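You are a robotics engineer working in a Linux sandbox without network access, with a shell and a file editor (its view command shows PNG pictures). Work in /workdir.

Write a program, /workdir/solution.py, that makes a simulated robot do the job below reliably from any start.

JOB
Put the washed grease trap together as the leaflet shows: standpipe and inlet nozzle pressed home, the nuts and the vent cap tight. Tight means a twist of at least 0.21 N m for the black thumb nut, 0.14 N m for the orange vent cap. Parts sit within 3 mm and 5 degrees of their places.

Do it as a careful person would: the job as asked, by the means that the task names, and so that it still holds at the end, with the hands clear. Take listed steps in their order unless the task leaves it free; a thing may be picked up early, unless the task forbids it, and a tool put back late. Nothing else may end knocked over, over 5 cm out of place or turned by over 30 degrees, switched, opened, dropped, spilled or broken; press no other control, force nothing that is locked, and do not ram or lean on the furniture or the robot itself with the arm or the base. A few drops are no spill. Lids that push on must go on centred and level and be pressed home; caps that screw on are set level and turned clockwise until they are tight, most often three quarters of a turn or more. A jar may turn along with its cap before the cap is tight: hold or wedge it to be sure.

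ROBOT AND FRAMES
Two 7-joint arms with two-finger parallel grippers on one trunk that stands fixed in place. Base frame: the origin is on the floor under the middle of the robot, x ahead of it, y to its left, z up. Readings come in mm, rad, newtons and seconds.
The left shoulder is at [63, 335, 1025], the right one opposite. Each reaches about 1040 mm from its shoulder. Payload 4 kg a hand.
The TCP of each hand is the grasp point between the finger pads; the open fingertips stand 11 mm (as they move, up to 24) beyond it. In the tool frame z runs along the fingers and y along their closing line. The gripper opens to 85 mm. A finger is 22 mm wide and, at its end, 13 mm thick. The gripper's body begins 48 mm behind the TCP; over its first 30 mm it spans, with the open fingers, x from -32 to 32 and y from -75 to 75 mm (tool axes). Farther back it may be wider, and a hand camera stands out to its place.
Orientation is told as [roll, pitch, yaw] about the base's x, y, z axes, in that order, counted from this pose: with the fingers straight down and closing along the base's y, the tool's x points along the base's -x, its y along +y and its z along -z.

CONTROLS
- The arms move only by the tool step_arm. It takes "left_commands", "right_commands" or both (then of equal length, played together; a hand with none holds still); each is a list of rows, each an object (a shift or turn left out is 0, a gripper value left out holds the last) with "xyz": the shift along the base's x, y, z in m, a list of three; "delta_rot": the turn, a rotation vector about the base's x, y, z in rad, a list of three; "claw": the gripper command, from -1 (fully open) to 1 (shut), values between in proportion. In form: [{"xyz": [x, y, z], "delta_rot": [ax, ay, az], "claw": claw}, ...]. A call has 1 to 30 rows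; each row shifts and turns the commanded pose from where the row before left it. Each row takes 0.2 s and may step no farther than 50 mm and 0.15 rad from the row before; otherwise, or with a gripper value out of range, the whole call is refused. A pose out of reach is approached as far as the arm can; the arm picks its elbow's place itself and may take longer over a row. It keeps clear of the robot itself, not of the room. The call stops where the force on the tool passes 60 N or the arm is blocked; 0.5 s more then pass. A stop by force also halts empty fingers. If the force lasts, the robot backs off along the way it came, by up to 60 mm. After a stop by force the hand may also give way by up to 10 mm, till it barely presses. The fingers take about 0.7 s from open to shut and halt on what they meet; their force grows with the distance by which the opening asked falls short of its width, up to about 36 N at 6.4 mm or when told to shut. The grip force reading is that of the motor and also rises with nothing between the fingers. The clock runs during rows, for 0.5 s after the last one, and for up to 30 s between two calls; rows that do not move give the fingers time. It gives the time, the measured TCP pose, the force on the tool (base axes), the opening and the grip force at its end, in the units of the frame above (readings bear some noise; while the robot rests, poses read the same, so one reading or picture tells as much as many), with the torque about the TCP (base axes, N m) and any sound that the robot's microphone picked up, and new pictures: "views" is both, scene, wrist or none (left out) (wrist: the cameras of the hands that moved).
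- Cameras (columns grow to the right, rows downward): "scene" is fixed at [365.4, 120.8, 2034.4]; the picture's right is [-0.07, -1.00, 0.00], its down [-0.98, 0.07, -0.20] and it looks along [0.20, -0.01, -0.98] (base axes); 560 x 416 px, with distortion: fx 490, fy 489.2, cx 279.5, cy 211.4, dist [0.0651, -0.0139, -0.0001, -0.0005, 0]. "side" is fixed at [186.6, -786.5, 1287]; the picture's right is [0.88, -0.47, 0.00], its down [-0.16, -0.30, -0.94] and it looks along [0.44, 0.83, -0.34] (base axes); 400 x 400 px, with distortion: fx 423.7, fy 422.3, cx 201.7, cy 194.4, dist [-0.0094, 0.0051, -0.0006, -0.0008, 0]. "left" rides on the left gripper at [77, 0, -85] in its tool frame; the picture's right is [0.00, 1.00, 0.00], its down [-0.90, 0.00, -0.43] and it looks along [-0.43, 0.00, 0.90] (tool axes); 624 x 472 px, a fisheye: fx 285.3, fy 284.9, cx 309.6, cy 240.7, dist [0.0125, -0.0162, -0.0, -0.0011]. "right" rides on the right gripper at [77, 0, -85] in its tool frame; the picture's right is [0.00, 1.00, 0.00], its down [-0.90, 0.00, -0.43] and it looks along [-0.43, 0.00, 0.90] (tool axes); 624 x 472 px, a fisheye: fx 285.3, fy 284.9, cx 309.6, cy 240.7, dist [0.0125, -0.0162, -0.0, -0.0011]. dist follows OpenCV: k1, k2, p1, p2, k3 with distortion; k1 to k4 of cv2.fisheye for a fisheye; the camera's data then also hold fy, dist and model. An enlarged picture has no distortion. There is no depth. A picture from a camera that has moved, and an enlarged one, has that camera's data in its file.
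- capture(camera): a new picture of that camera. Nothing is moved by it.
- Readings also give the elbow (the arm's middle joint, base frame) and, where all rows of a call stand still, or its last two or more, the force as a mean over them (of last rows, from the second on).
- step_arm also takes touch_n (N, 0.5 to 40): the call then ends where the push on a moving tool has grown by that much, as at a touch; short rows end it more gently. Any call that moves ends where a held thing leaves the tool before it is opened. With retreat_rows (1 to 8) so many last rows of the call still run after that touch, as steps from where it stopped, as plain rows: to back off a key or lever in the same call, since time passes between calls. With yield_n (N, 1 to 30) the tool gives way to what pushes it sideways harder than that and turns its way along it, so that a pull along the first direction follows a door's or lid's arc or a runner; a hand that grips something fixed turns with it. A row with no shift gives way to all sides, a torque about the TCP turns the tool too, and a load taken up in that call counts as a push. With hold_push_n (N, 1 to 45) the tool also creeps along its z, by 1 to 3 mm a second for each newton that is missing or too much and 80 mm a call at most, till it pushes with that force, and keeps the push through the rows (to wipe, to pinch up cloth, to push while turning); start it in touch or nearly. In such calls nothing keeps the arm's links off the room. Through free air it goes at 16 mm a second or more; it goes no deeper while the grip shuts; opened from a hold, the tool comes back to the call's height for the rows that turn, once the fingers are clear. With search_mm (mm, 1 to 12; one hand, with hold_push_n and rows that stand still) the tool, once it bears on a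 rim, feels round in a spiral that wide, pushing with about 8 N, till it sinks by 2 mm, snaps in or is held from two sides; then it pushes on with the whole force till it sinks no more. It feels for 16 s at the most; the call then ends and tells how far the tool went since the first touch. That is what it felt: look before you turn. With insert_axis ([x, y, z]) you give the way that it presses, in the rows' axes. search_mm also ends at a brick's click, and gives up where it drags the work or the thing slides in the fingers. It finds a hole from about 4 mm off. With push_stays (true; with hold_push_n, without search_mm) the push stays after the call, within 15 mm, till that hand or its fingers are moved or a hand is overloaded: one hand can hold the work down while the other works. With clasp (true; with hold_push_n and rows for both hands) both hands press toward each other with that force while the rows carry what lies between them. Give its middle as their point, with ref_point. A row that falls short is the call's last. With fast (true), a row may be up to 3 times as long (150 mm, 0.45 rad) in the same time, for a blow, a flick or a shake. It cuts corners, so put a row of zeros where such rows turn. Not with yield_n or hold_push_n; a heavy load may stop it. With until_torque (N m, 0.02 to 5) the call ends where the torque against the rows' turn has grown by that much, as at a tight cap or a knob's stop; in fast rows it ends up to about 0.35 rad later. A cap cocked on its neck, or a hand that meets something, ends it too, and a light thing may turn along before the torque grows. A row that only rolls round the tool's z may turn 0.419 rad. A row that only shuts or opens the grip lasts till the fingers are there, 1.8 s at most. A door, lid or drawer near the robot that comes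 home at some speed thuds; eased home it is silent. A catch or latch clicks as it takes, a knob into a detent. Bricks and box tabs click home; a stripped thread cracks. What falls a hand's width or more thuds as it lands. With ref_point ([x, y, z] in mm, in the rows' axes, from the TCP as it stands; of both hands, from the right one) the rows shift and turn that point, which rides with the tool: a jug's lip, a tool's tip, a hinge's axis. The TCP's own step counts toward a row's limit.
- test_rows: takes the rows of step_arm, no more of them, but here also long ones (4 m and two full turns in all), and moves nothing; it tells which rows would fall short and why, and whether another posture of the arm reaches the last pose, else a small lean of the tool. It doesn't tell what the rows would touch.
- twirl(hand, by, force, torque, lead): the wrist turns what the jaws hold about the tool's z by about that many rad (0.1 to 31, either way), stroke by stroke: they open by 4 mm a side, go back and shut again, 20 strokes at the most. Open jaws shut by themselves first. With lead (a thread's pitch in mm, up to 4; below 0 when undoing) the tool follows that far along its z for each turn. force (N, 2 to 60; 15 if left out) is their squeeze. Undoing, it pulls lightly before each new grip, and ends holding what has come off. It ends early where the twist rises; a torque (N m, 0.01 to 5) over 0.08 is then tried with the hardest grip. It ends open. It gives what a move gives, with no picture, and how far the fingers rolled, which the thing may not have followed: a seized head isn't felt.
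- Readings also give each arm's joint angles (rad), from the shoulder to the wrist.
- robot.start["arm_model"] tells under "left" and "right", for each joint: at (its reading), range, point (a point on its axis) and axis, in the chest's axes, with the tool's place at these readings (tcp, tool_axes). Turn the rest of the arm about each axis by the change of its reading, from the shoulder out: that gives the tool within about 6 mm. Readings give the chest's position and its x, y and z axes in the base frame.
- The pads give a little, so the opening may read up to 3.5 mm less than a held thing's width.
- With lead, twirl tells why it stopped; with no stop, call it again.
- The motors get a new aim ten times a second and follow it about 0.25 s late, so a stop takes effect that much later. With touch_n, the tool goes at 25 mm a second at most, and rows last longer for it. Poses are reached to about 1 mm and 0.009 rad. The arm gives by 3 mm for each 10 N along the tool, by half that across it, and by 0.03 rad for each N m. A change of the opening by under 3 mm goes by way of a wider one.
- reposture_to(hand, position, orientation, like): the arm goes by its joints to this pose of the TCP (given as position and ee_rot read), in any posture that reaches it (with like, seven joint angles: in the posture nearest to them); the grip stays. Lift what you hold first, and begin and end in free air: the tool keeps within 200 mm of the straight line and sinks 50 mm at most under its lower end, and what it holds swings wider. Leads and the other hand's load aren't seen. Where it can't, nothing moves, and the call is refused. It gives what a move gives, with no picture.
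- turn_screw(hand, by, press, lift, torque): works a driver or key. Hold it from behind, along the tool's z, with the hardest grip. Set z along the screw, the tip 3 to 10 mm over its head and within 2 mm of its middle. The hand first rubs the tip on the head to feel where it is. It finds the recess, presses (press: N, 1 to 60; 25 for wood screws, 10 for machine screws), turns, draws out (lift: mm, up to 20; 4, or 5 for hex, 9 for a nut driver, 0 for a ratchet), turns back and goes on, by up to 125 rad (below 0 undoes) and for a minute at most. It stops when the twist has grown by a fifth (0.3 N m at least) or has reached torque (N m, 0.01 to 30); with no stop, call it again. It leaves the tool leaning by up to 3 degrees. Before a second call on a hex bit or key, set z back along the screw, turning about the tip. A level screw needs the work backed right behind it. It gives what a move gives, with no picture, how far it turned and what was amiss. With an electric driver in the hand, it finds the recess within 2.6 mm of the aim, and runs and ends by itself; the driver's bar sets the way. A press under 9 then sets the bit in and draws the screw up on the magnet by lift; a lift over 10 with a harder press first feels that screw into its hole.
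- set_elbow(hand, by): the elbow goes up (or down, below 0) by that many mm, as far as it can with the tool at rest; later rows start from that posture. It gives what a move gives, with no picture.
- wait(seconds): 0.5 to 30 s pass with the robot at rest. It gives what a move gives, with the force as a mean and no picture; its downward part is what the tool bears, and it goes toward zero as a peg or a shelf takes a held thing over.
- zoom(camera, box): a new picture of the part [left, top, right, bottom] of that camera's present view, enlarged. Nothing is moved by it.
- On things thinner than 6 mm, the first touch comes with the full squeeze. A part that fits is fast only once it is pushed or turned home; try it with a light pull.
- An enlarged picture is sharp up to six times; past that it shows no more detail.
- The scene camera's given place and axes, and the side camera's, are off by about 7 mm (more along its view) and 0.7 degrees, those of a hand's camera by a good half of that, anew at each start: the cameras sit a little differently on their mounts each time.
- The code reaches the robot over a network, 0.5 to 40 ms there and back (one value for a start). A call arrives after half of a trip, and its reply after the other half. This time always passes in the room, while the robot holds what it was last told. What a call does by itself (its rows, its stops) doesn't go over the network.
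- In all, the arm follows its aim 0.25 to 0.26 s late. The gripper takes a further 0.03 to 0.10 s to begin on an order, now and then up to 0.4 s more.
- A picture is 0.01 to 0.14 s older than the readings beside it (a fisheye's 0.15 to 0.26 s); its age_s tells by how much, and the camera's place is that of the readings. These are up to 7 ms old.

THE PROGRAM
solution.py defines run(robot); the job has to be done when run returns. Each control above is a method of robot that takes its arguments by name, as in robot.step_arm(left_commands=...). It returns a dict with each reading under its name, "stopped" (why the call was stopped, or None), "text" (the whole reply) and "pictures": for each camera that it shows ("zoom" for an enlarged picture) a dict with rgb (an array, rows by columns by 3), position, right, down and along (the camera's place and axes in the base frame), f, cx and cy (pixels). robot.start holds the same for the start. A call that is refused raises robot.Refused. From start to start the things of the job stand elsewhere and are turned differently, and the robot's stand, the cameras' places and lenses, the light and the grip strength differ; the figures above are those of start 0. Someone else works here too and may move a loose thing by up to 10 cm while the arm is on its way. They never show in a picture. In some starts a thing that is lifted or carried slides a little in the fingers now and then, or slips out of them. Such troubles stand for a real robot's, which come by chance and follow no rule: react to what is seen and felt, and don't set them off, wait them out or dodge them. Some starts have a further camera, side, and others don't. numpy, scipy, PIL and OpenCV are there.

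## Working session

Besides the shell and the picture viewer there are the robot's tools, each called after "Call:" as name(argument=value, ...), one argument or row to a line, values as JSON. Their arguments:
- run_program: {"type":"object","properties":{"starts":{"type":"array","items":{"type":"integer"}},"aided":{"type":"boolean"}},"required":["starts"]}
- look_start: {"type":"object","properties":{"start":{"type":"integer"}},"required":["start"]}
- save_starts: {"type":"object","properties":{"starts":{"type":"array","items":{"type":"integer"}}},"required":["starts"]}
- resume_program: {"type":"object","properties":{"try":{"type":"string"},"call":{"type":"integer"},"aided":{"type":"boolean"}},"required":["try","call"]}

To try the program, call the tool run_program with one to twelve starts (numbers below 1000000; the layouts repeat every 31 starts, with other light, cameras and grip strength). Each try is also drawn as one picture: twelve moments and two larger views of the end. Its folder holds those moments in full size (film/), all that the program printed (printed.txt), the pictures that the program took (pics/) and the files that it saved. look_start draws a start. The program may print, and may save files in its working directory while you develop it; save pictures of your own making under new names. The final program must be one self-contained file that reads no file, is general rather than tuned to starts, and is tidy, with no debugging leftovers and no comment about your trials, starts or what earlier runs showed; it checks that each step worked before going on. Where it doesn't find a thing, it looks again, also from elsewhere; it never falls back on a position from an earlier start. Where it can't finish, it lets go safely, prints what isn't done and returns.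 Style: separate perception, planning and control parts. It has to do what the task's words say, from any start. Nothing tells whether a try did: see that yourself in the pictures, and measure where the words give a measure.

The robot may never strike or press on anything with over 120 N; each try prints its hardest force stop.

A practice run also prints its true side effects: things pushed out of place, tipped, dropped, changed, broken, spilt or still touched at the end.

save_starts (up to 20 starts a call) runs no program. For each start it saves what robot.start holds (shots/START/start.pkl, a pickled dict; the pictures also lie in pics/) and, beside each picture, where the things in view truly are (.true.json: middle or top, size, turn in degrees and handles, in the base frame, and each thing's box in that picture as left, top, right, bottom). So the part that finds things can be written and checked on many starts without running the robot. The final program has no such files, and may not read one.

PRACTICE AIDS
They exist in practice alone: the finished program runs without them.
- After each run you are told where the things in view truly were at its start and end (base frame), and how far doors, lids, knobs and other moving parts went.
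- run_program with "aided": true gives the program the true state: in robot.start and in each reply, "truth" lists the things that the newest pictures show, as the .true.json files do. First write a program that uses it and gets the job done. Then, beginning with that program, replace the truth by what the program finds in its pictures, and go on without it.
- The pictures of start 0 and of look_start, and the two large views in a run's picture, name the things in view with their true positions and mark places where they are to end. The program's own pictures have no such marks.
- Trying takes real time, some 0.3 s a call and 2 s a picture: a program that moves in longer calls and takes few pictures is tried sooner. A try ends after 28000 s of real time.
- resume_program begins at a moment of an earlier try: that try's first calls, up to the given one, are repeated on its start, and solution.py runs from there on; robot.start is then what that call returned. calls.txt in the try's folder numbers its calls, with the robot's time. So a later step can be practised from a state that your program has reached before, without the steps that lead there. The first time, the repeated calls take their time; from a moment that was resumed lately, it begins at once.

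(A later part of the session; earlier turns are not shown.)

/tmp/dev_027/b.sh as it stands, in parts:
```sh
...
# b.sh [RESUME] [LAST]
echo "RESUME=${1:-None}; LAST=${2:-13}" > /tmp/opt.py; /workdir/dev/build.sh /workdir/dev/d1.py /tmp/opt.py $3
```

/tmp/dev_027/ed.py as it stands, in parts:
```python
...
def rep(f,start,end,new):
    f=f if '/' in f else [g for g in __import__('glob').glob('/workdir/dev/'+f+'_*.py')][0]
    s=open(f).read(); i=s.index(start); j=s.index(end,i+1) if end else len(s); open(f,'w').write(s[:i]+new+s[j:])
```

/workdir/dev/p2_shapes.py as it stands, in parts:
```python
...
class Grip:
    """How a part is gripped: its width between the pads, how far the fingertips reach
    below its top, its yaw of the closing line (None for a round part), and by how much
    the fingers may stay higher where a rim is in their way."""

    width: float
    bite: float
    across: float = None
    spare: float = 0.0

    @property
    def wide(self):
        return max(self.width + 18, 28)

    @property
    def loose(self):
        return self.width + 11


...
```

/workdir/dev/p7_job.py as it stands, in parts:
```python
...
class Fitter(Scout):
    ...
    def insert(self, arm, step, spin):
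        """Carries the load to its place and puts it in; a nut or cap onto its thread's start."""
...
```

```bash
cd /workdir && cat dev/p6_ctrl.py && sed -n 1,330p dev/p7_job.py
```

```text
# ---------------------------------------------------------------------------
# Control
# ---------------------------------------------------------------------------

FULL_OPENING = 85.0
ROWS_PER_CALL = 30
DOWN = [0, 0, -1]


class Link:
    """The line to the robot; keeps its latest readings."""

    def __init__(self, robot):
        self.robot = robot
        self.latest = robot.start
        self.heard = ""

    def call(self, control, **arguments):
        reply = getattr(self.robot, control)(**arguments)
        if "left_position" in reply:
            self.latest = reply
        self.heard += "".join(line for line in reply["text"].splitlines()
                              if line.startswith("heard"))
        return reply


class Arm:
    """Moves one arm and reads it. Rows count from the commanded pose, the aim."""

    def __init__(self, link, hand):
        self.link = link
        self.hand = hand
        self.reach = Reach(link.robot.start, hand)
        self.aim = self.tool
        self.load = None
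        self.held = None
        self.origin = None

    def reading(self, name):
        return self.link.latest[f"{self.hand}_{name}"]

    @property
    def tool(self):
        axes = Rotation.from_euler("xyz", self.reading("ee_rot")).as_matrix() @ READING_ZERO
        return pose(axes, self.reading("position"))

    @property
    def opening(self):
        return self.reading("gripper_width")

    @property
    def wound(self):
        """Whether the arm has wound one of its turning joints round toward its end."""
        return np.abs(self.reading("joint angles")[0:5:2]).max() > 2.3

    def points(self):
        """The surface of the hand and its load, in the tool frame."""
        hand = hand_points(round(self.opening))
        if self.load is None:
            return hand
        return np.vstack([hand, apply(self.held, part_points(self.load.kind))])

    def play(self, rows, **options):
        """Plays rows in as few calls as may be; returns why it stopped early, or None."""
        for first in range(0, len(rows), ROWS_PER_CALL):
            commands = {f"{self.hand}_commands": rows[first:first + ROWS_PER_CALL]}
            stopped = self.link.call("step_arm", **commands, **options)["stopped"]
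            if stopped:
                self.aim = self.tool
                return stopped
        return None

    def follow(self, poses, **options):
        rows = []
        longest, widest = (145, 0.44) if options.get("fast") else (49, 0.148)
        for goal in poses:
            shift, turn = goal[:3, 3] - self.aim[:3, 3], turn_between(self.aim, goal)
            count = int(max(1, np.ceil(length(shift) / longest), np.ceil(length(turn) / widest)))
            rows += [{"xyz": (shift / count / 1000).tolist(),
                      "delta_rot": (turn / count).tolist()}] * count
            self.aim = goal
        return self.play(rows, **options)

    def move(self, goal, step=25.0, **options):
        return self.follow(self.reach.line(self.aim, goal, step), **options)

    def miss(self, goal):
        """How far the tool is from a pose, with a degree counted as a millimetre."""
        tool = self.tool
        return max(length((goal - tool)[:3, 3]), length(turn_between(tool, goal)) / DEG)

    def settle(self, goal, within=0.6):
        """Brings the tool, in free air, as close to a nearby pose as it will come."""
        self.move(goal)
        for _ in range(8):
            if self.miss(goal) < within:
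                break
            self.aim = between(goal, self.tool, 0.6 if self.miss(goal) < 2 else 1.0)
            self.follow([goal])

    def reposture(self, goal):
        """Goes by the joints to a pose, with the elbow up; tells whether there was a way."""
        angles = Rotation.from_matrix(goal[:3, :3] @ READING_ZERO).as_euler("xyz")
        try:
            self.link.call("reposture_to", hand=self.hand, position=goal[:3, 3].tolist(),
                           orientation=angles.tolist(), like=self.reach.joints(goal))
        except self.link.robot.Refused:
            return False
        self.aim = self.tool
        return True

    def grip(self, opening):
        self.play([{"claw": float(np.clip(1 - 2 * opening / FULL_OPENING, -1, 1))}])

    def feel_for_hole(self, push):
        self.play([{}] * 5, hold_push_n=push, search_mm=5, insert_axis=DOWN)
        self.aim = self.tool

    def twist_about(self, point):
        """The torque on the tool about the upright line through a point, in N m."""
        lever = (self.tool[:3, 3] - point) / 1000
        return self.reading("torque")[2] + np.cross(lever, self.reading("ft_force"))[2]


class Eyes:
    """Takes pictures."""

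    def __init__(self, link):
        self.link = link
        self.cameras = {name: Camera(picture)
                        for name, picture in link.robot.start["pictures"].items()}
        self.mounts = {hand: inverse(Arm(link, hand).tool)
                       @ View(self.cameras[hand].picture, self.cameras[hand]).given
                       for hand in HANDS}

    def fixed(self, name):
        picture = self.link.call("capture", camera=name)["pictures"][name]
        return View(picture, self.cameras[name])

    def from_hand(self, arm, points=None):
        """The hand camera's view once the arm rests, enlarged round the points if given."""
        self.link.call("wait", seconds=0.5)
        frame = self.box_round(arm, points) if points is not None else None
        if frame is None:
            picture = self.link.call("capture", camera=arm.hand)["pictures"][arm.hand]
        else:
            picture = self.link.call("zoom", camera=arm.hand, box=frame)["pictures"]["zoom"]
        picture = dict(picture, position=apply(arm.tool, CAMERA_PLACE))
        hand = [solid.at(arm.tool) for solid in hand_solids(arm.opening)]
        return View(picture, self.cameras[arm.hand], hand)

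    def box_round(self, arm, points):
        """The part of the hand camera's picture that holds the points; None if most of it."""
        camera = self.cameras[arm.hand]
        pixels = View(camera.picture, camera).project(
            points, arm.tool @ self.mounts[arm.hand] @ camera.offset)
        half = np.maximum(0.57 * np.ptp(pixels, axis=0) + 16, 52)
        middle = (pixels.min(axis=0) + pixels.max(axis=0)) / 2
        low, high = middle - half, middle + half
        inside = (low > 0).all() and (high < camera.picture["rgb"].shape[1::-1]).all()
        return [int(side) for side in (*low, *high)] if inside and half.max() < 215 else None


# ---------------------------------------------------------------------------
# The job
# ---------------------------------------------------------------------------


class Lost(Failure):
    """A part is nowhere to be seen."""


class Missing(Failure):
    """A part is not where it was last seen."""

    def __init__(self, thing, how):
        super().__init__(f"the {thing.kind.name} {how}")
        self.thing = thing


@dataclass
class Thread:
    """The twist that counts as tight, and how far the part is screwed down."""

    twist: float
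    travel: float
    pitch: float


@dataclass
class Step:
    """A step of the leaflet. The place is in the frame of the tank or the lid; the part meets
    its seat from entry above it and goes in with a push of force N."""

    kind: Kind
    on: Kind
    place: np.ndarray
    entry: float
    force: float = 4.0
    snaps: bool = False
    thread: Thread = None


STEPS = ([Step(kind, TANK, level(x, 0, TANK_FLOOR), 120, 6)
          for kind, x in zip((GREEN, YELLOW, GREEN), SLOTS)]
         + [Step(PIPE, TANK, level(SPIGOT, 0, TANK_FLOOR), 20, 13, snaps=True),
            Step(BELL, TANK, level(SPIGOT, 0, 50), 46),
            Step(BASKET, TANK, level(INLET - 0.5, 0, 55), 72),
            Step(LID, TANK, level(0, 0, FLANGE - 0.4), 21, 5)]
         + [Step(NUT, TANK, level(x, y, FLANGE + 4.8), 16, 6, thread=Thread(0.21, 6, 1.0))
            for x, y in STUDS]
         + [Step(CAP, LID, level(VENT, 0, 7.5), 13, 6, thread=Thread(0.14, 4.5, 1.25)),
            Step(NOZZLE, LID, level(INLET, 0, 4.5), 13, 13, snaps=True)])
FLAT_PARTS = [(LID, 1), (YELLOW, 1), (GREEN, 2), (BASKET, 1)]
ROUND_PARTS = [(PIPE, 1), (BELL, 1), (NOZZLE, 1), (CAP, 1), (NUT, 4)]
CALIBRATION_VIEWS = [(270, 20, 0, 0), (300, 35, 25, 0), (250, 15, 0, 70), (280, 15, 0, -70),
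                     (240, 8, 0, -115), (300, 8, 0, 110), (230, 35, -25, 0)]
SURVEY_VIEWS = [(-190, 290, 0, 0), (-50, 310, 20, -12), (110, 380, 50, 12)]
SLIPS = [(0, 0), (0, 10), (0, -10), (9, 0), (0, 22), (0, -22), (9, 12), (9, -12)]


class Mover:
    """Takes the hands about the bench, one at a time, and lets them look."""

    def __init__(self, robot):
        self.link = Link(robot)
        self.arms = {hand: Arm(self.link, hand) for hand in HANDS}
        self.eyes = Eyes(self.link)
        self.world = World()
        self.posts = {}
        self.gauged = []

    def go(self, arm, goal):
        """Goes toward a pose over all that stands about; tells whether the hand got as near
        to it as the arm reaches."""
        way = route(arm.reach, arm.aim, goal, arm.points(), self.world.ceiling(arm.load))
        stopped = arm.follow(way + way[-1:])
        self.check_load(arm, stopped)
        if stopped:
            raise Failure(f"the {arm.hand} arm met something on its way")
        arrived = arm.miss(way[-1]) < 5
        arm.aim = arm.aim if arrived else arm.tool
        return arrived

    def head_for(self, arm, goal):
        """Goes toward a pose; if the arm's joints wind up on the way or it does not get
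        there, it sets them right and goes again. Tells whether it arrived."""
        if (self.go(arm, goal) or self.go(arm, goal)) and not arm.wound:
            return True
        rest = arm.reach.upright_arm(arm.aim)
        self.go(arm, rest)
        arm.reposture(rest)
        return self.go(arm, goal) or self.go(arm, goal)

    def travel(self, arm, goal):
        if not self.head_for(arm, goal):
            raise Failure(f"the {arm.hand} arm does not get where it should")

    def headroom(self, arm, tool):
        """How far a tool pose must rise for the hand and its load to pass over all things."""
        return self.world.ceiling(arm.load) - apply(tool, arm.points())[:, 2].min()

    def open_aloft(self, arm):
        """Opens the fingers fully, once they are above all things."""
        if self.headroom(arm, arm.aim) > 0:
            self.go(arm, raised(arm.aim, self.headroom(arm, arm.aim)))
        arm.grip(FULL_OPENING)

    def check_load(self, arm, stopped=None):
        """Notes where the load is now; raises if it is no longer in the fingers."""
        if arm.load is not None:
            thing, width = arm.load, arm.load.kind.grip.width
            thing.frame = arm.tool @ arm.held
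            if arm.opening < width - min(5, 0.6 * width) or "left the tool" in (stopped or ""):
                arm.load = None
                arm.grip(thing.kind.grip.wide)
                raise Missing(thing, "slipped out of the fingers")

    def park(self, arm):
        """Takes a hand out to its own side, away from the tank."""
        if self.posts.get(arm.hand) != "parked":
            reach = arm.reach
            way = reach.facing(self.world.base().frame[:3, 3]) + reach.side * 75 * DEG
            place = apply(level(*reach.shoulder[:2], 0, way), [440, 0, 1170])
            self.travel(arm, pose(tool_axes(way, 10 * DEG), place))
            self.posts[arm.hand] = "parked"

    def use(self, hand, place=None):
        """The arm of a hand, with the other out of its way; that may go on watching the tank
        if the work is at a place on the hand's own side."""
        arm, other = self.arms[hand], self.arms[other_hand(hand)]
        own_side = place is not None and arm.reach.side * wrap(
            bearing(place) - bearing(self.world.base().frame[:3, 3])) > 0
        if not (own_side and self.posts.get(other.hand) == "watching"):
            self.park(other)
        self.posts[hand] = "working"
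        return arm

    def view(self, arm, thing=None):
        """The hand camera's view, enlarged round a thing if one is given."""
        points = None if thing is None else apply(thing.frame, thing.kind.corners())
        return self.eyes.from_hand(arm, points)

    def view_from(self, arm, tool, thing=None):
        self.head_for(arm, tool)
        return self.view(arm, thing)

    def side_view(self, arm, thing):
        """An arm's view from the side of a thing at or over the tank, in a list; may be empty."""
        if self.posts.get(arm.hand) != "watching":
            tool = side_lookout(arm.reach, apply(self.world.every(TANK)[0].frame, [0, 0, 190]))
            if tool is None:
                return []
            self.open_aloft(arm)
            self.head_for(arm, tool)
            self.posts[arm.hand] = "watching"
        return [self.view(arm, thing)]

    def watch(self, arm, thing):
        """The other hand's views of a thing that this arm works on."""
        other = self.arms[other_hand(arm.hand)]
        hand = [solid.at(arm.tool) for solid in hand_solids(arm.opening) + [CAMERA_BODY]]
        views = self.side_view(other, thing) if other.hand in self.gauged else []
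        return [view.behind(hand) for view in views]

    def locate(self, views, thing, freedom, **options):
        """Fits a thing in views, with all else as screens."""
        others = self.world.solids(without=thing)
        return fit([view.behind(others) for view in views], self.world.looks(thing), thing.frame,
                   freedom, **options)


class Scout(Mover):
    """Finds the tank and the parts, and keeps track of them."""

    def __init__(self, robot):
        super().__init__(robot)
        self.reaches = {}
        self.shifts = itertools.cycle((120, -120, 60, -60, 0))

    def nearest_hand(self, point, hands=None):
        return min(hands or self.reaches,
                   key=lambda hand: length((point - self.arms[hand].reach.shoulder)[:2]))

    def find_tank(self):
        for arm in self.arms.values():
            arm.grip(FULL_OPENING)
        for swing in np.array([15, 55, -15]) * DEG:
            views = []
            for arm in self.arms.values():
                way = arm.reach.side * swing
                place = apply(level(*arm.reach.shoulder[:2], 0, way), [360, 0, 1170])
                if not arm.reposture(pose(tool_axes(way, 25 * DEG), place)):
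                    self.head_for(arm, pose(tool_axes(way, 25 * DEG), place))
                views.append(self.view(arm))
            views += [self.eyes.fixed(name) for name in self.eyes.cameras if name not in HANDS]
            for view in sorted(views, key=lambda view: -view.eye[2]):
                for found in search([view], TANK, grid(level(450), 550, 950, 5), height=0):
                    if found.good(0.56) and self.confirm_tank(found.frame):
                        return
        raise Failure("the tank was not found")

    def confirm_tank(self, frame):
        """Looks closely at what may be the tank, and gauges the hand cameras on it."""
        tank = Thing(TANK, level(*frame[:2, 3], BENCH, yaw_of(frame)), fitted=True)
        self.world.things = [tank]
        self.posts.clear()
        first = self.nearest_hand(frame[:3, 3], HANDS)
        if not self.find_base_again(self.use(first), leeway=10):
            return False
        views, near = {}, []
        for hand in sorted(HANDS, key=lambda hand: hand != first):
            middle, arm = apply(tank.frame, [0, 0, FLANGE]), self.use(hand)
            tools = [lookout(arm.reach, middle, distance, *np.array(angles) * DEG)
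                     for distance, *angles in CALIBRATION_VIEWS]
            tools = [tool for tool in tools if tool is not None]
            near += [hand] * (len(tools) >= 5)
            views[hand] = [self.view_from(arm, tool, tank) for tool in tools if hand in near]
            views[hand] += self.side_view(arm, tank)
        found = calibrate(sum(views.values(), []), tank.frame)
        tank.frame = found.frame
        self.gauged = [hand for hand in HANDS if judged(views[hand], TANK, found.frame).good(0.6)]
        self.reaches = {hand: self.arms[hand].reach for hand in near if hand in self.gauged}
        return bool(self.reaches)

    def look_over(self, arm, target):
        """Wide views of the bench before, round and beyond a point."""
        away = np.array([*unit((target - arm.reach.shoulder)[:2]), 0])
        views = []
        for beyond, distance, lean, swing in SURVEY_VIEWS:
            tools = [lookout(arm.reach, target + (beyond - back) * away, distance, lean * DEG,
                             swing * DEG) for back in (0, 50, 100)]
            tools = [tool for tool in tools if tool is not None]
            views += [self.view_from(arm, tool) for tool in tools[:1]]
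        return views

    def find_base_again(self, arm, leeway=0.0):
        """Searches round where the tank was; leeway allows for a camera not yet gauged."""
        base = self.world.base()
        top, height = apply(base.frame, [0, 0, base.kind.height]), base.frame[2, 3]
        places = grid(base.frame, 300, 240) + UP * (height - BENCH - 2)
        for distance, lean, short in ((320, 20, 70), (420, 25, 70), (400, 45, 0)):
            target = top - short * unit((top - arm.reach.shoulder) * [1, 1, 0])
            tool = lookout(arm.reach, target, distance, lean * DEG, -0.2)
            views = [self.view_from(arm, tool)] if tool is not None else []
            for found in search(views, self.world.looks(base), places, height=leeway):
                if found.good(0.58):
                    self.world.move_base(level(*found.frame[:2, 3], height, yaw_of(found.frame)))
                    return True
        return False

    def track_base(self, arm):
        """Updates where the tank is, and looks for it if it has gone; tells if it had stayed."""
        base = self.world.base()
        views = [self.view(arm)] + self.watch(arm, base)
        found = self.locate(views, base, standing(base.kind, 2, 0))
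        if found.good(0.6, 60) and apart(base.kind, base.frame, found.frame) < 2:
            self.world.move_base(between(base.frame, found.frame, 0.35))
        elif found.good(0.6, 60):
            if found.support > self.locate(views, base, np.zeros(6), reaches=()).support + 0.2:
                self.world.move_base(found.frame)
        elif found.count >= 40 and found.support < 0.5:
            if not self.find_base_again(self.use(arm.hand)):
                raise Failure("the tank was not found again")
            return False
        return True

    def look_along(self, shift=0.0):
        """Views along the bench to both sides of the tank."""
        tank = self.world.every(TANK)[0].frame
        stations = [apply(tank, [x + shift, 0, 0]) for x in (-520, -270, 0, 270, 520)]
        views = []
        for station in sorted(stations, key=bearing, reverse=True):
            arm = self.use(self.nearest_hand(station))
            self.open_aloft(arm)
            views += self.look_over(arm, station + UP * 60 * (length(station - tank[:3, 3]) < 200))
        return views

    def behind_tank(self, distance):
        """A frame that lies along the bench, so far behind the tank."""
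        frame = level(*self.world.base().frame[:2, 3], BENCH, self.world.along)
        return shifted(frame, distance * np.sign(frame[:3, 1] @ frame[:3, 3]) * frame[:3, 1])

    def bench(self):
        """The places round the tank that a hand may reach."""
        places = grid(self.behind_tank(60), 800, 310)
        spans = [np.linalg.norm((places - reach.shoulder)[:, :2], axis=1)
                 for reach in self.reaches.values()]
        return places[np.min(spans, axis=0) < 950]

    def survey(self):
        """Finds the parts and what else stands round the tank."""
        views, world = self.look_along(), self.world
        world.along = yaw_of(world.base().frame)
        for kind, count in FLAT_PARTS:
            self.add_found(views, kind, world.standing_room(self.bench(), decks=False), count)
        self.note_fixtures(views)
        for kind, count in ROUND_PARTS:
            self.add_found(views, kind, world.standing_room(self.bench(), decks=False), count)

    def add_found(self, views, kind, places, count=1):
        """Adds up to count things of a kind that are seen on the places and not yet known."""
        known = self.world.every(kind)
        views = [view.behind(self.world.solids()) for view in views]
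        yaws = kind.yaws() if kind.symmetry else [self.world.along]
        new = [found for found in search(views, kind, places, count + len(known), yaws)
               if not any(alike(kind, found.frame, thing.frame, 15, np.pi) for thing in known)]
        self.world.things += [Thing(kind, found.frame) for found in new[:count]]

    def note_fixtures(self, views):
        """Adds the baffles' rack, the blue tray and the leaflet to what is in the way."""
        world = self.world
        baffles = world.every(GREEN) + world.every(YELLOW)
        world.along = yaw_of((baffles + world.every(TANK))[0].frame)
        views = [view.behind(world.solids()) for view in views]
        yaws = world.along + np.array([0, np.pi])
        for kind, places in ((TRAY, grid(self.behind_tank(0), 620, 300, 6)),
                             (LEAFLET, grid(self.behind_tank(220), 380, 150, 6))):
            for found in search(views, kind, places, yaws=yaws, height=1):
                frame = level(*found.frame[:2, 3], BENCH, yaw_of(found.frame))
                world.fixtures += Thing(kind, frame).solids()
                world.free_spots += [frame @ spot for spot in TRAY_SPOTS if kind is TRAY]
        world.fixtures += [post.at(thing.frame) for thing in baffles for post in RACK_POSTS]

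    def goal(self, step):
        return self.world.every(step.on)[0].frame @ step.place

    def seek(self, views, step, region):
        """Adds a part for the step that is seen in a region or on the way into its place."""
        way_in = step.kind.spot * [1, 1, 0] + UP * np.arange(0, step.entry + 12, 2)[:, None]
        places = [self.world.standing_room(region, decks=True), apply(self.goal(step), way_in)]
        self.add_found(views, step.kind, np.vstack(places))
```

```bash
cd /workdir && sed -n 330,680p dev/p7_job.py
```

```text
    def find_again(self, thing, step):
        """Forgets where a part was and looks for it round there."""
        self.world.things.remove(thing)
        place = np.array([*thing.frame[:2, 3], BENCH + 30])
        if length((thing.frame - self.world.base().frame)[:2, 3]) < 190:
            place[2] = BENCH + FLANGE - 20
        arm = self.use(self.nearest_hand(place))
        self.open_aloft(arm)
        views = self.look_over(arm, place)
        closer = lookout(arm.reach, place, 260, 25 * DEG, 0.6 * arm.reach.side)
        if closer is not None:
            views.append(self.view_from(arm, closer))
        self.seek(views, step, grid(thing.frame, 220, 220))

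    def choose(self, step):
        """The loose part that is to be fitted in a step."""
        for _ in range(3):
            if not self.world.loose(step.kind):
                self.seek(self.look_along(next(self.shifts)), step, self.bench())
        if not self.world.loose(step.kind):
            raise Lost(f"no {step.kind.name} was found")
        goal = self.goal(step)
        things = sorted(self.world.loose(step.kind),
                        key=lambda thing: length((thing.frame - goal)[:2, 3]))
        for thing in things if len(things) > 1 else []:
            if self.engaged(thing, step) or self.transfer(thing, step):
                return thing
        return things[0]

    def engaged(self, thing, step):
        """Whether a part already stands in the way into its place."""
        gap = (thing.frame - self.goal(step))[:3, 3]
        most = step.thread.travel + 3 if step.thread else step.entry - 3
        return length(gap[:2]) < 3.5 and -6 < gap[2] < most

    def transfer(self, thing, step):
        return plan_transfer(self.reaches, self.world, thing, thing.frame, self.goal(step),
                             step.entry)


class Fitter(Scout):
    """Grips, carries, fits and tightens the parts."""

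    def face_view(self, arm, thing):
        """A pose that looks at the face of a baffle, where least stands before it."""
        top = apply(thing.frame, [0, 0, 90])
        tools = [lookout(arm.reach, top, 240, 50 * DEG, swing * DEG)
                 for swing in range(-60, 61, 15)]
        tools = [tool for tool in tools if tool is not None]
        return max(tools, default=None,
                   key=lambda tool: abs((apply(tool, CAMERA_PLACE) - top) @ thing.frame[:3, 0]))

    def reach_round(self, arm, thing, tool_for, spare=0.0):
        """Brings the open fingers round a part, looking on the way and once they are there.
        If they come down on something, they may stay higher by up to spare."""
        kind = thing.kind
        height = max(self.headroom(arm, tool_for()), 40)
        tools = [raised(tool_for(), height)]
        if kind.sway:
            tools.insert(0, self.face_view(arm, thing))
        views = [self.view_from(arm, tool, thing) for tool in tools if tool is not None]
        found = self.locate(views, thing, standing(kind, 5, 1.5))
        if not found.good(0.5):
            raise Missing(thing, "is not where it was")
        thing.frame = found.frame
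        self.travel(arm, raised(tool_for(), kind.grip.bite + 8))
        touched = arm.move(tool_for(), 4, touch_n=5)
        shy = max((arm.tool - tool_for())[2, 3], 0) + 3 if touched else 0
        if shy > spare:
            self.world.bad_grips.append(arm.tool)
            raise Missing(thing, "or something beside it was touched too early")
        views.append(self.view(arm, thing))
        found = self.locate(views, thing, standing(kind, 3, 3))
        thing.frame = found.frame if found.good(0.5) else thing.frame
        if not self.locate(views[1:], thing, standing(kind, 1, 1), reaches=(2,)).good(0.3, 0):
            raise Missing(thing, "is not between the fingers")
        arm.settle(raised(tool_for(), shy), 1.0)

    def pick(self, arm, thing, grasp):
        kind = thing.kind
        arm.grip(kind.grip.wide)
        spare = kind.grip.spare + 3 - grasp.shy
        self.reach_round(arm, thing, lambda: grasp.tool(kind, thing.frame), spare)
        arm.grip(0)
        if not -2.4 < arm.opening - kind.grip.width < 1.5:
            self.world.bad_grips.append(arm.tool)
            arm.grip(kind.grip.wide)
            raise Missing(thing, "was not gripped as it should be")
        thing.frame = upright(thing.frame)
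        tool = grasp.tool(kind, thing.frame, canted=False) if grasp.cant else arm.tool
        arm.load, arm.held, arm.origin = thing, inverse(tool) @ thing.frame, thing.frame
        arm.held[1, 3] -= apply(arm.held, [0, 0, kind.height - kind.grip.bite / 2])[1]

    def lift(self, arm):
        name = arm.load.kind.name
        stopped = arm.move(raised(arm.aim, 14), 5, touch_n=12)
        self.check_load(arm, stopped)
        if stopped:
            self.let_go(arm)
            raise Failure(f"the {name} does not lift")

    def look_at_load(self, arm, from_side, doubt=2.0):
        """Updates how the part lies in the hand, if it has slid or turned by more than doubt."""
        thing, grip = arm.load, arm.load.kind.grip
        self.check_load(arm)
        views = [self.view(arm, thing)] + (self.watch(arm, thing) if from_side else [])
        pads = arm.tool @ level(z=fingertip(grip.width) - grip.bite / 2)
        expected, best = thing.frame, None
        for slide, pitch in SLIPS:
            thing.frame = pads @ nudge([0, 0, slide, 0, pitch * DEG, 0]) @ inverse(pads) @ expected
            found = self.locate(views, thing, [2.5, 0.5, 2.5, 0.004, 0.05, 0.008], pivot=pads)
            best = found if best is None or found.support > best.support + 0.05 else best
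            if best.good(0.75, 0) or not best.count:
                break
        slid = best.good(0.5) and apart(thing.kind, best.frame, expected) > doubt
        thing.frame = best.frame if slid else expected
        arm.held = inverse(arm.tool) @ thing.frame

    def hold_at(self, arm, frame):
        return frame @ inverse(arm.held)

    def lower(self, arm, goal, force):
        """Lowers the load till it bears; returns how far above the goal it then is."""
        depth = (arm.aim @ arm.held)[2, 3] - goal[2, 3] + 2 + force / 3
        self.check_load(arm, arm.move(raised(arm.aim, -depth), 2.5, touch_n=force))
        return arm.load.frame[2, 3] - goal[2, 3]

    def press(self, arm, step, seat):
        """Pushes the load down onto its seat; tells whether it got there."""
        self.link.heard = ""
        gap = self.lower(arm, seat, step.force)
        if gap > 3:
            arm.feel_for_hole(max(step.force, 6))
            gap = self.lower(arm, seat, step.force)
        return gap < 3 and (not step.snaps or self.is_fast(arm))

    def insert(self, arm, step, spin):
        """Carries the load to its place and puts it in; a nut or cap onto its thread's start."""
        rest = step.thread.travel if step.thread else 0
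        from_side = step.thread is None

        def seat(height=0.0):
            return raised(self.goal(step) @ level(yaw=spin), max(height, rest))

        if self.engaged(arm.load, step) and self.press(arm, step, seat()):
            return
        self.lift(arm)
        for doubt in (2.0, 0.0, 0.0, 0.0):
            for _ in range(2):
                height = max(self.world.ceiling(arm.load) - seat()[2, 3] + rest, step.entry + 6)
                self.travel(arm, self.hold_at(arm, seat(height)))
                self.look_at_load(arm, from_side, doubt)
                if self.track_base(arm):
                    break
            self.travel(arm, self.hold_at(arm, seat(step.entry + 6)))
            self.look_at_load(arm, from_side, doubt)
            arm.settle(self.hold_at(arm, seat(step.entry + 4)))
            if step.entry > 30 and self.lower(arm, seat(step.entry - 14), 2.5) > 0.5:
                continue
            if self.press(arm, step, seat()):
                return
        raise Failure(f"the {step.kind.name} does not go into its place")

    def is_fast(self, arm):
        """Whether the load has snapped in, or else stays in its seat under a light pull."""
        if "snap" in self.link.heard:
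            return True
        arm.aim = arm.tool
        arm.move(raised(arm.aim, 1.8), 1)
        arm.play([{}] * 3)
        fast = arm.reading("ft_force")[2] < -2.5
        arm.move(raised(arm.aim, -3.5), 1)
        return fast

    def let_go(self, arm):
        thing, arm.load = arm.load, None
        thing.frame = upright(thing.frame)
        arm.grip(thing.kind.grip.loose)
        arm.move(arm.reach.drawn_in(raised(arm.aim, thing.kind.grip.bite + 6)), 8)

    def set_down(self, arm, frame):
        self.lift(arm)
        self.travel(arm, self.hold_at(arm, raised(frame, 36)))
        self.look_at_load(arm, from_side=False)
        arm.settle(self.hold_at(arm, raised(frame, 34)))
        self.lower(arm, frame, 3)
        self.let_go(arm)

    def carry(self, thing, transfer, put):
        """Picks a part up and puts it as told; if that fails, it goes back where it was."""
        arm = self.use(transfer.hand, thing.frame[:3, 3])
        self.pick(arm, thing, transfer.grasp)
        try:
            put(arm)
        except Failure:
            if arm.load is not None:
                self.set_down(self.use(arm.hand), arm.origin)
            raise
        if arm.origin[2, 3] < BENCH + 6 and not thing.kind.sway:
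            self.world.free_spots.append(arm.origin)
        return arm

    def bring(self, thing, step):
        """Takes a part to its place, by way of a free spot if no one grasp will do."""
        transfer = self.transfer(thing, step)
        if transfer is None:
            relay = plan_relay(self.reaches, self.world, thing, self.goal(step), step.entry)
            if relay is not None:
                spot = relay[0] @ level(yaw=relay[1].spin)
                self.carry(thing, relay[1], lambda arm: self.set_down(arm, spot))
                transfer = self.transfer(thing, step)
        if transfer is None:
            self.world.things.remove(thing)
            raise Failure(f"no hand can take the {thing.kind.name} to its place")
        arm = self.carry(thing, transfer, lambda arm: self.insert(arm, step, transfer.spin))
        self.let_go(arm)
        return arm

    def swing(self, arm, tool_at, heading, pace, **options):
        """Takes the hand round a nut to a heading; returns why it stopped early, or None."""
        start = arm.reach.split(arm.aim)[1]
        headings = np.linspace(start, heading, int(abs(heading - start) / pace) + 2)[1:]
        return arm.follow([tool_at(one) for one in headings], **options)

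    def run_down(self, arm, step, stroke, tool_at):
        """Turns a nut or cap with a light grip, stroke by stroke, till it resists."""
        grip, thread = step.kind.grip, step.thread
        quick = {"pace": 0.4, "fast": True} if stroke.lean < 6 * DEG else {"pace": 0.145}
        turns = thread.travel / thread.pitch + 3
        for _ in range(int(turns * 2 * np.pi / (stroke.first - stroke.last))):
            self.swing(arm, tool_at, stroke.first, **quick)
            arm.grip(grip.width - 4)
            seated = self.swing(arm, tool_at, stroke.last, until_torque=0.11, **quick)
            arm.grip(grip.loose)
            if seated:
                return

    def tighten(self, arm, thing, step, stroke, tool_at):
        """Turns a nut or cap till it is tight, and on till the twist is well beyond that or
        the pads slip; tells whether it then holds the twist."""
        middle = (stroke.first + stroke.last) / 2

        def resists(margin):
            self.swing(arm, tool_at, middle + 27 * DEG, 0.145)
            arm.grip(0)
            slack = max(0.0, -arm.twist_about(thing.frame[:3, 3]))
            stopped = self.swing(arm, tool_at, middle - 27 * DEG, 0.035,
                                 until_torque=margin * step.thread.twist + slack)
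            arm.grip(step.kind.grip.loose)
            return "torque" in (stopped or "")

        if not any(resists(1.2) for _ in range(8)):
            return False
        return any([resists(2.5), resists(2.5)]) or resists(1.5) or resists(1.2)

    def screw(self, thing, step):
        """Runs a nut or cap down its thread and tightens it."""
        kind, height = thing.kind, self.goal(step)[2, 3]
        stroke = plan_stroke(self.reaches, self.world, thing, level(*thing.frame[:2, 3], height))
        if stroke is None:
            raise Failure(f"no hand can turn the {kind.name}")

        def tool_at(heading):
            return grasp_pose(kind, level(*thing.frame[:2, 3], height), heading, stroke.lean)

        arm = self.use(stroke.hand)
        arm.grip(kind.grip.loose)
        self.reach_round(arm, thing, lambda: tool_at((stroke.first + stroke.last) / 2))
        self.run_down(arm, step, stroke, tool_at)
        tight = self.tighten(arm, thing, step, stroke, tool_at)
        arm.move(arm.reach.drawn_in(raised(arm.aim, 25)), 8)
        if not tight:
            raise Missing(thing, "does not get tight")
        thing.frame = level(*thing.frame[:2, 3], height)
        return arm

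    def check(self, arm, thing, step):
        """Looks at a part that was put in; raises unless it is in its place."""
        views = [self.view(arm, thing)]
        self.travel(arm, arm.reach.drawn_in(raised(arm.aim, max(40, self.headroom(arm, arm.aim)))))
        views += [self.view(arm, thing)] + self.watch(arm, thing)
        found = self.locate(views, thing, standing(thing.kind, 3, 3))
        if not found.good(0.4):
            raise Missing(thing, "is not seen in its place")
        thing.frame = found.frame
        if self.off(thing, step) > 2.5:
            self.track_base(arm)
        if self.off(thing, step) > 3:
            raise Failure(f"the {thing.kind.name} is not quite in its place")
        thing.frame = level(*thing.frame[:2, 3], self.goal(step)[2, 3], yaw_of(thing.frame))

    def off(self, thing, step):
        """How far a part is from its place; it cannot be below its seat, so that counts less."""
        gap = (thing.frame - self.goal(step))[:3, 3]
        return length([*gap[:2], max(gap[2], -gap[2] / 2)])

    def do(self, step):
        """Does one step of the leaflet, in a few attempts if need be."""
        for attempts_left in range(4, -1, -1):
            try:
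                thing = self.choose(step)
                if not (step.thread and self.engaged(thing, step)):
                    arm = self.bring(thing, step)
                if step.thread:
                    arm = self.screw(thing, step)
                self.check(arm, thing, step)
                thing.fitted = True
                return
            except Missing as missing:
                if not attempts_left:
                    raise
                print(f"{missing}; looking again")
                self.find_again(missing.thing, step)
            except Failure as failure:
                if isinstance(failure, Lost) or not attempts_left:
                    raise
                print(f"{failure}; trying again")

    def withdraw(self, arm):
        """Sets down what a hand still holds and takes the hand clear."""
        if arm.load is not None:
            self.set_down(arm, arm.origin)
        if self.world.things:
            self.park(arm)


def run(robot):
    fitter = Fitter(robot)
    undone = list(STEPS)
    try:
        fitter.find_tank()
        fitter.survey()
        while undone:
            fitter.do(undone[0])
            undone.pop(0)
    except (Failure, robot.Refused) as failure:
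        print(f"Stopped: {failure}. Not done: {', '.join(step.kind.name for step in undone)}.")
    for arm in fitter.arms.values():
        try:
            fitter.withdraw(arm)
        except (Failure, robot.Refused) as failure:
            print(f"The {arm.hand} hand could not be taken clear: {failure}.")
```

```bash
cd /workdir && cat dev/ed.py dev/b.sh dev/x8.py dev/xh.py && cat > /tmp/e1.py <<'EOF'
import sys
sys.path.insert(0,'/workdir/dev')
from ed import *
rep('p2','''    """How a part is gripped: its width''','''    @property
    def wide(self):''','''    """How a part is gripped: its width between the pads, how far the fingertips reach below
    its top, its yaw of the closing line (None for a round part), by how much the fingers may
    stay higher where a rim is in their way, how far the hand may be canted, how far the part
    must rise straight to come free, and what it weighs in N."""

    width: float
    bite: float
    across: float = None
    spare: float = 0.0
    cant: float = 0.0
    rise: float = 14.0
    weight: float = 0.4

''')
EOF
sed -n 1,30p dev/ed.py
```

```text
def sub(f,a,b,n=1):
    f=f if '/' in f else [g for g in __import__('glob').glob('/workdir/dev/'+f+'_*.py')][0]
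    s=open(f).read(); assert a in s,(f,a); open(f,'w').write(s.replace(a,b,n))
def rep(f,start,end,new):
    f=f if '/' in f else [g for g in __import__('glob').glob('/workdir/dev/'+f+'_*.py')][0]
    s=open(f).read(); i=s.index(start); j=s.index(end,i+1) if end else len(s); open(f,'w').write(s[:i]+new+s[j:])
#!/bin/bash
# b.sh [RESUME] [LAST]
echo "RESUME=${1:-None}; LAST=${2:-13}" > /tmp/opt.py; /workdir/dev/build.sh /workdir/dev/d1.py /tmp/opt.py $3

# ---- how much further do the nuts turn after the job
import resource
_F=[None]
_wrap(Fitter,'__init__',lambda r,s,robot:_F.__setitem__(0,s))
_run2=run
def _yaw(f,thing):
    ts=[t for t in f.link.latest.get('truth',[]) if length(np.array(t['centre'])-apply(thing.frame,[0,0,9]))<8]
    return round(ts[0]['yaw']) if ts else None
def _probe(f):
    for step in STEPS:
        if not step.thread: continue
        try: goal=f.goal(step)
        except IndexError: return
        ts=[t for t in f.world.every(step.kind) if t.fitted and length((t.frame-goal)[:3,3])<5]
        if not ts: continue
        thing=ts[0]; kind=thing.kind; height=goal[2,3]
        stroke=plan_stroke(f.reaches,f.world,thing,level(*thing.frame[:2,3],height))
        if stroke is None: continue
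        tool_at=lambda h:grasp_pose(kind,level(*thing.frame[:2,3],height),h,stroke.lean)
        arm=f.use(stroke.hand); arm.grip(kind.grip.loose); mid=(stroke.first+stroke.last)/2
        f.reach_round(arm,thing,lambda:tool_at(mid)); out=[]
        for k in range(3):
            f.swing(arm,tool_at,mid+27*DEG,0.145); arm.grip(0); out.append(f'|y{_yaw(f,thing)}')
            for i in range(1,7):
                f.swing(arm,tool_at,mid+(27-9*i)*DEG,0.035)
                out.append(f"{arm.twist_about(thing.frame[:3,3]):.2f}/{_yaw(f,thing)}")
            force=arm.reading('grasp_force'); arm.grip(kind.grip.loose)
        _p('PROBE',kind.name,round(stroke.lean/DEG),force,' '.join(out))
        arm.move(arm.reach.drawn_in(raised(arm.aim,25)),8)
def run(robot):
    _run2(robot); _p('===== STEP 13 end, MB',resource.getrusage(0).ru_maxrss/1e3)
    if PROBE and 'truth' in robot.start:
        try: _probe(_F[0])
        except Failure as e: _p('probe failed',e)
        for arm in _F[0].arms.values(): _F[0].withdraw(arm)
PROBE=False
import pickle,time
class X:
    def __init__(s,robot):
        s.robot=robot; s.link=Link(robot); s.A={h:Arm(s.link,h) for h in HANDS}
    def say(s,a,tag,stop=None):
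        t=a.tool
        print(f"{s.link.latest['time_s']:.0f} {tag}: p",np.round(t[:3,3],1),'F',np.round(a.force,1),'T',np.round(a.reading('torque'),3),'w',a.opening,'g',a.reading('grasp_force'),'|',(stop or '')[:90], s.extra())
    def extra(s):
        t=s.link.latest.get('text','')
        return ' '.join(l for l in t.split('\n') if l and not l.startswith(('time_s','left_','right_','chest','truth','left joints','right joints','stopped in')))[:400]
    def truth(s,cam='scene',word=''):
        r=s.robot.capture(camera=cam)
        for t in r['truth']:
            if word in t['name']: print('   ',t['name'],t['centre'],t['yaw'],t['tilt'],t.get('foot_top_z'))
    def go(s,a,p,hd=0,lean=0,**o):
        g=pose(tool_axes(hd*DEG,lean*DEG),p); st=a.move(g,**o)
        if not st and not o:
            for _ in range(3):
                if a.error(g)[0]<0.4: break
                a.follow([g])
        return st
class D:
    def __init__(s,a): s.a=a; s.aim=a.tool
    def dead(s,poses,zeros=0,**o):
        rows=[];last=s.aim
        for g in poses:
            rows.append({'xyz':((g[:3,3]-last[:3,3])/1000).tolist(),'delta_rot':turn_between(last,g).tolist()}); last=g
        st=s.a.play(rows+[{}]*zeros,**o); s.aim=s.a.tool if st else last
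        return st
    def move(s,g,step=40,**o): return s.dead(s.a.reach.line(s.aim,g,step),**o)
    def settle(s,g):
        s.move(g,zeros=1)
        for _ in range(6):
            if s.a.error(g)[0]<0.5: break
            s.aim=between(g,s.a.tool,0.7); s.dead([g])
def G(p,hd,lean=22):
    ax=tool_axes(hd*DEG,lean*DEG); return pose(ax,np.array(p)-ax[:,2]*17)
def sub(f,a,b,n=1):
    f=f if '/' in f else [g for g in __import__('glob').glob('/workdir/dev/'+f+'_*.py')][0]
    s=open(f).read(); assert a in s,(f,a); open(f,'w').write(s.replace(a,b,n))
def rep(f,start,end,new):
    f=f if '/' in f else [g for g in __import__('glob').glob('/workdir/dev/'+f+'_*.py')][0]
    s=open(f).read(); i=s.index(start); j=s.index(end,i+1) if end else len(s); open(f,'w').write(s[:i]+new+s[j:])
```

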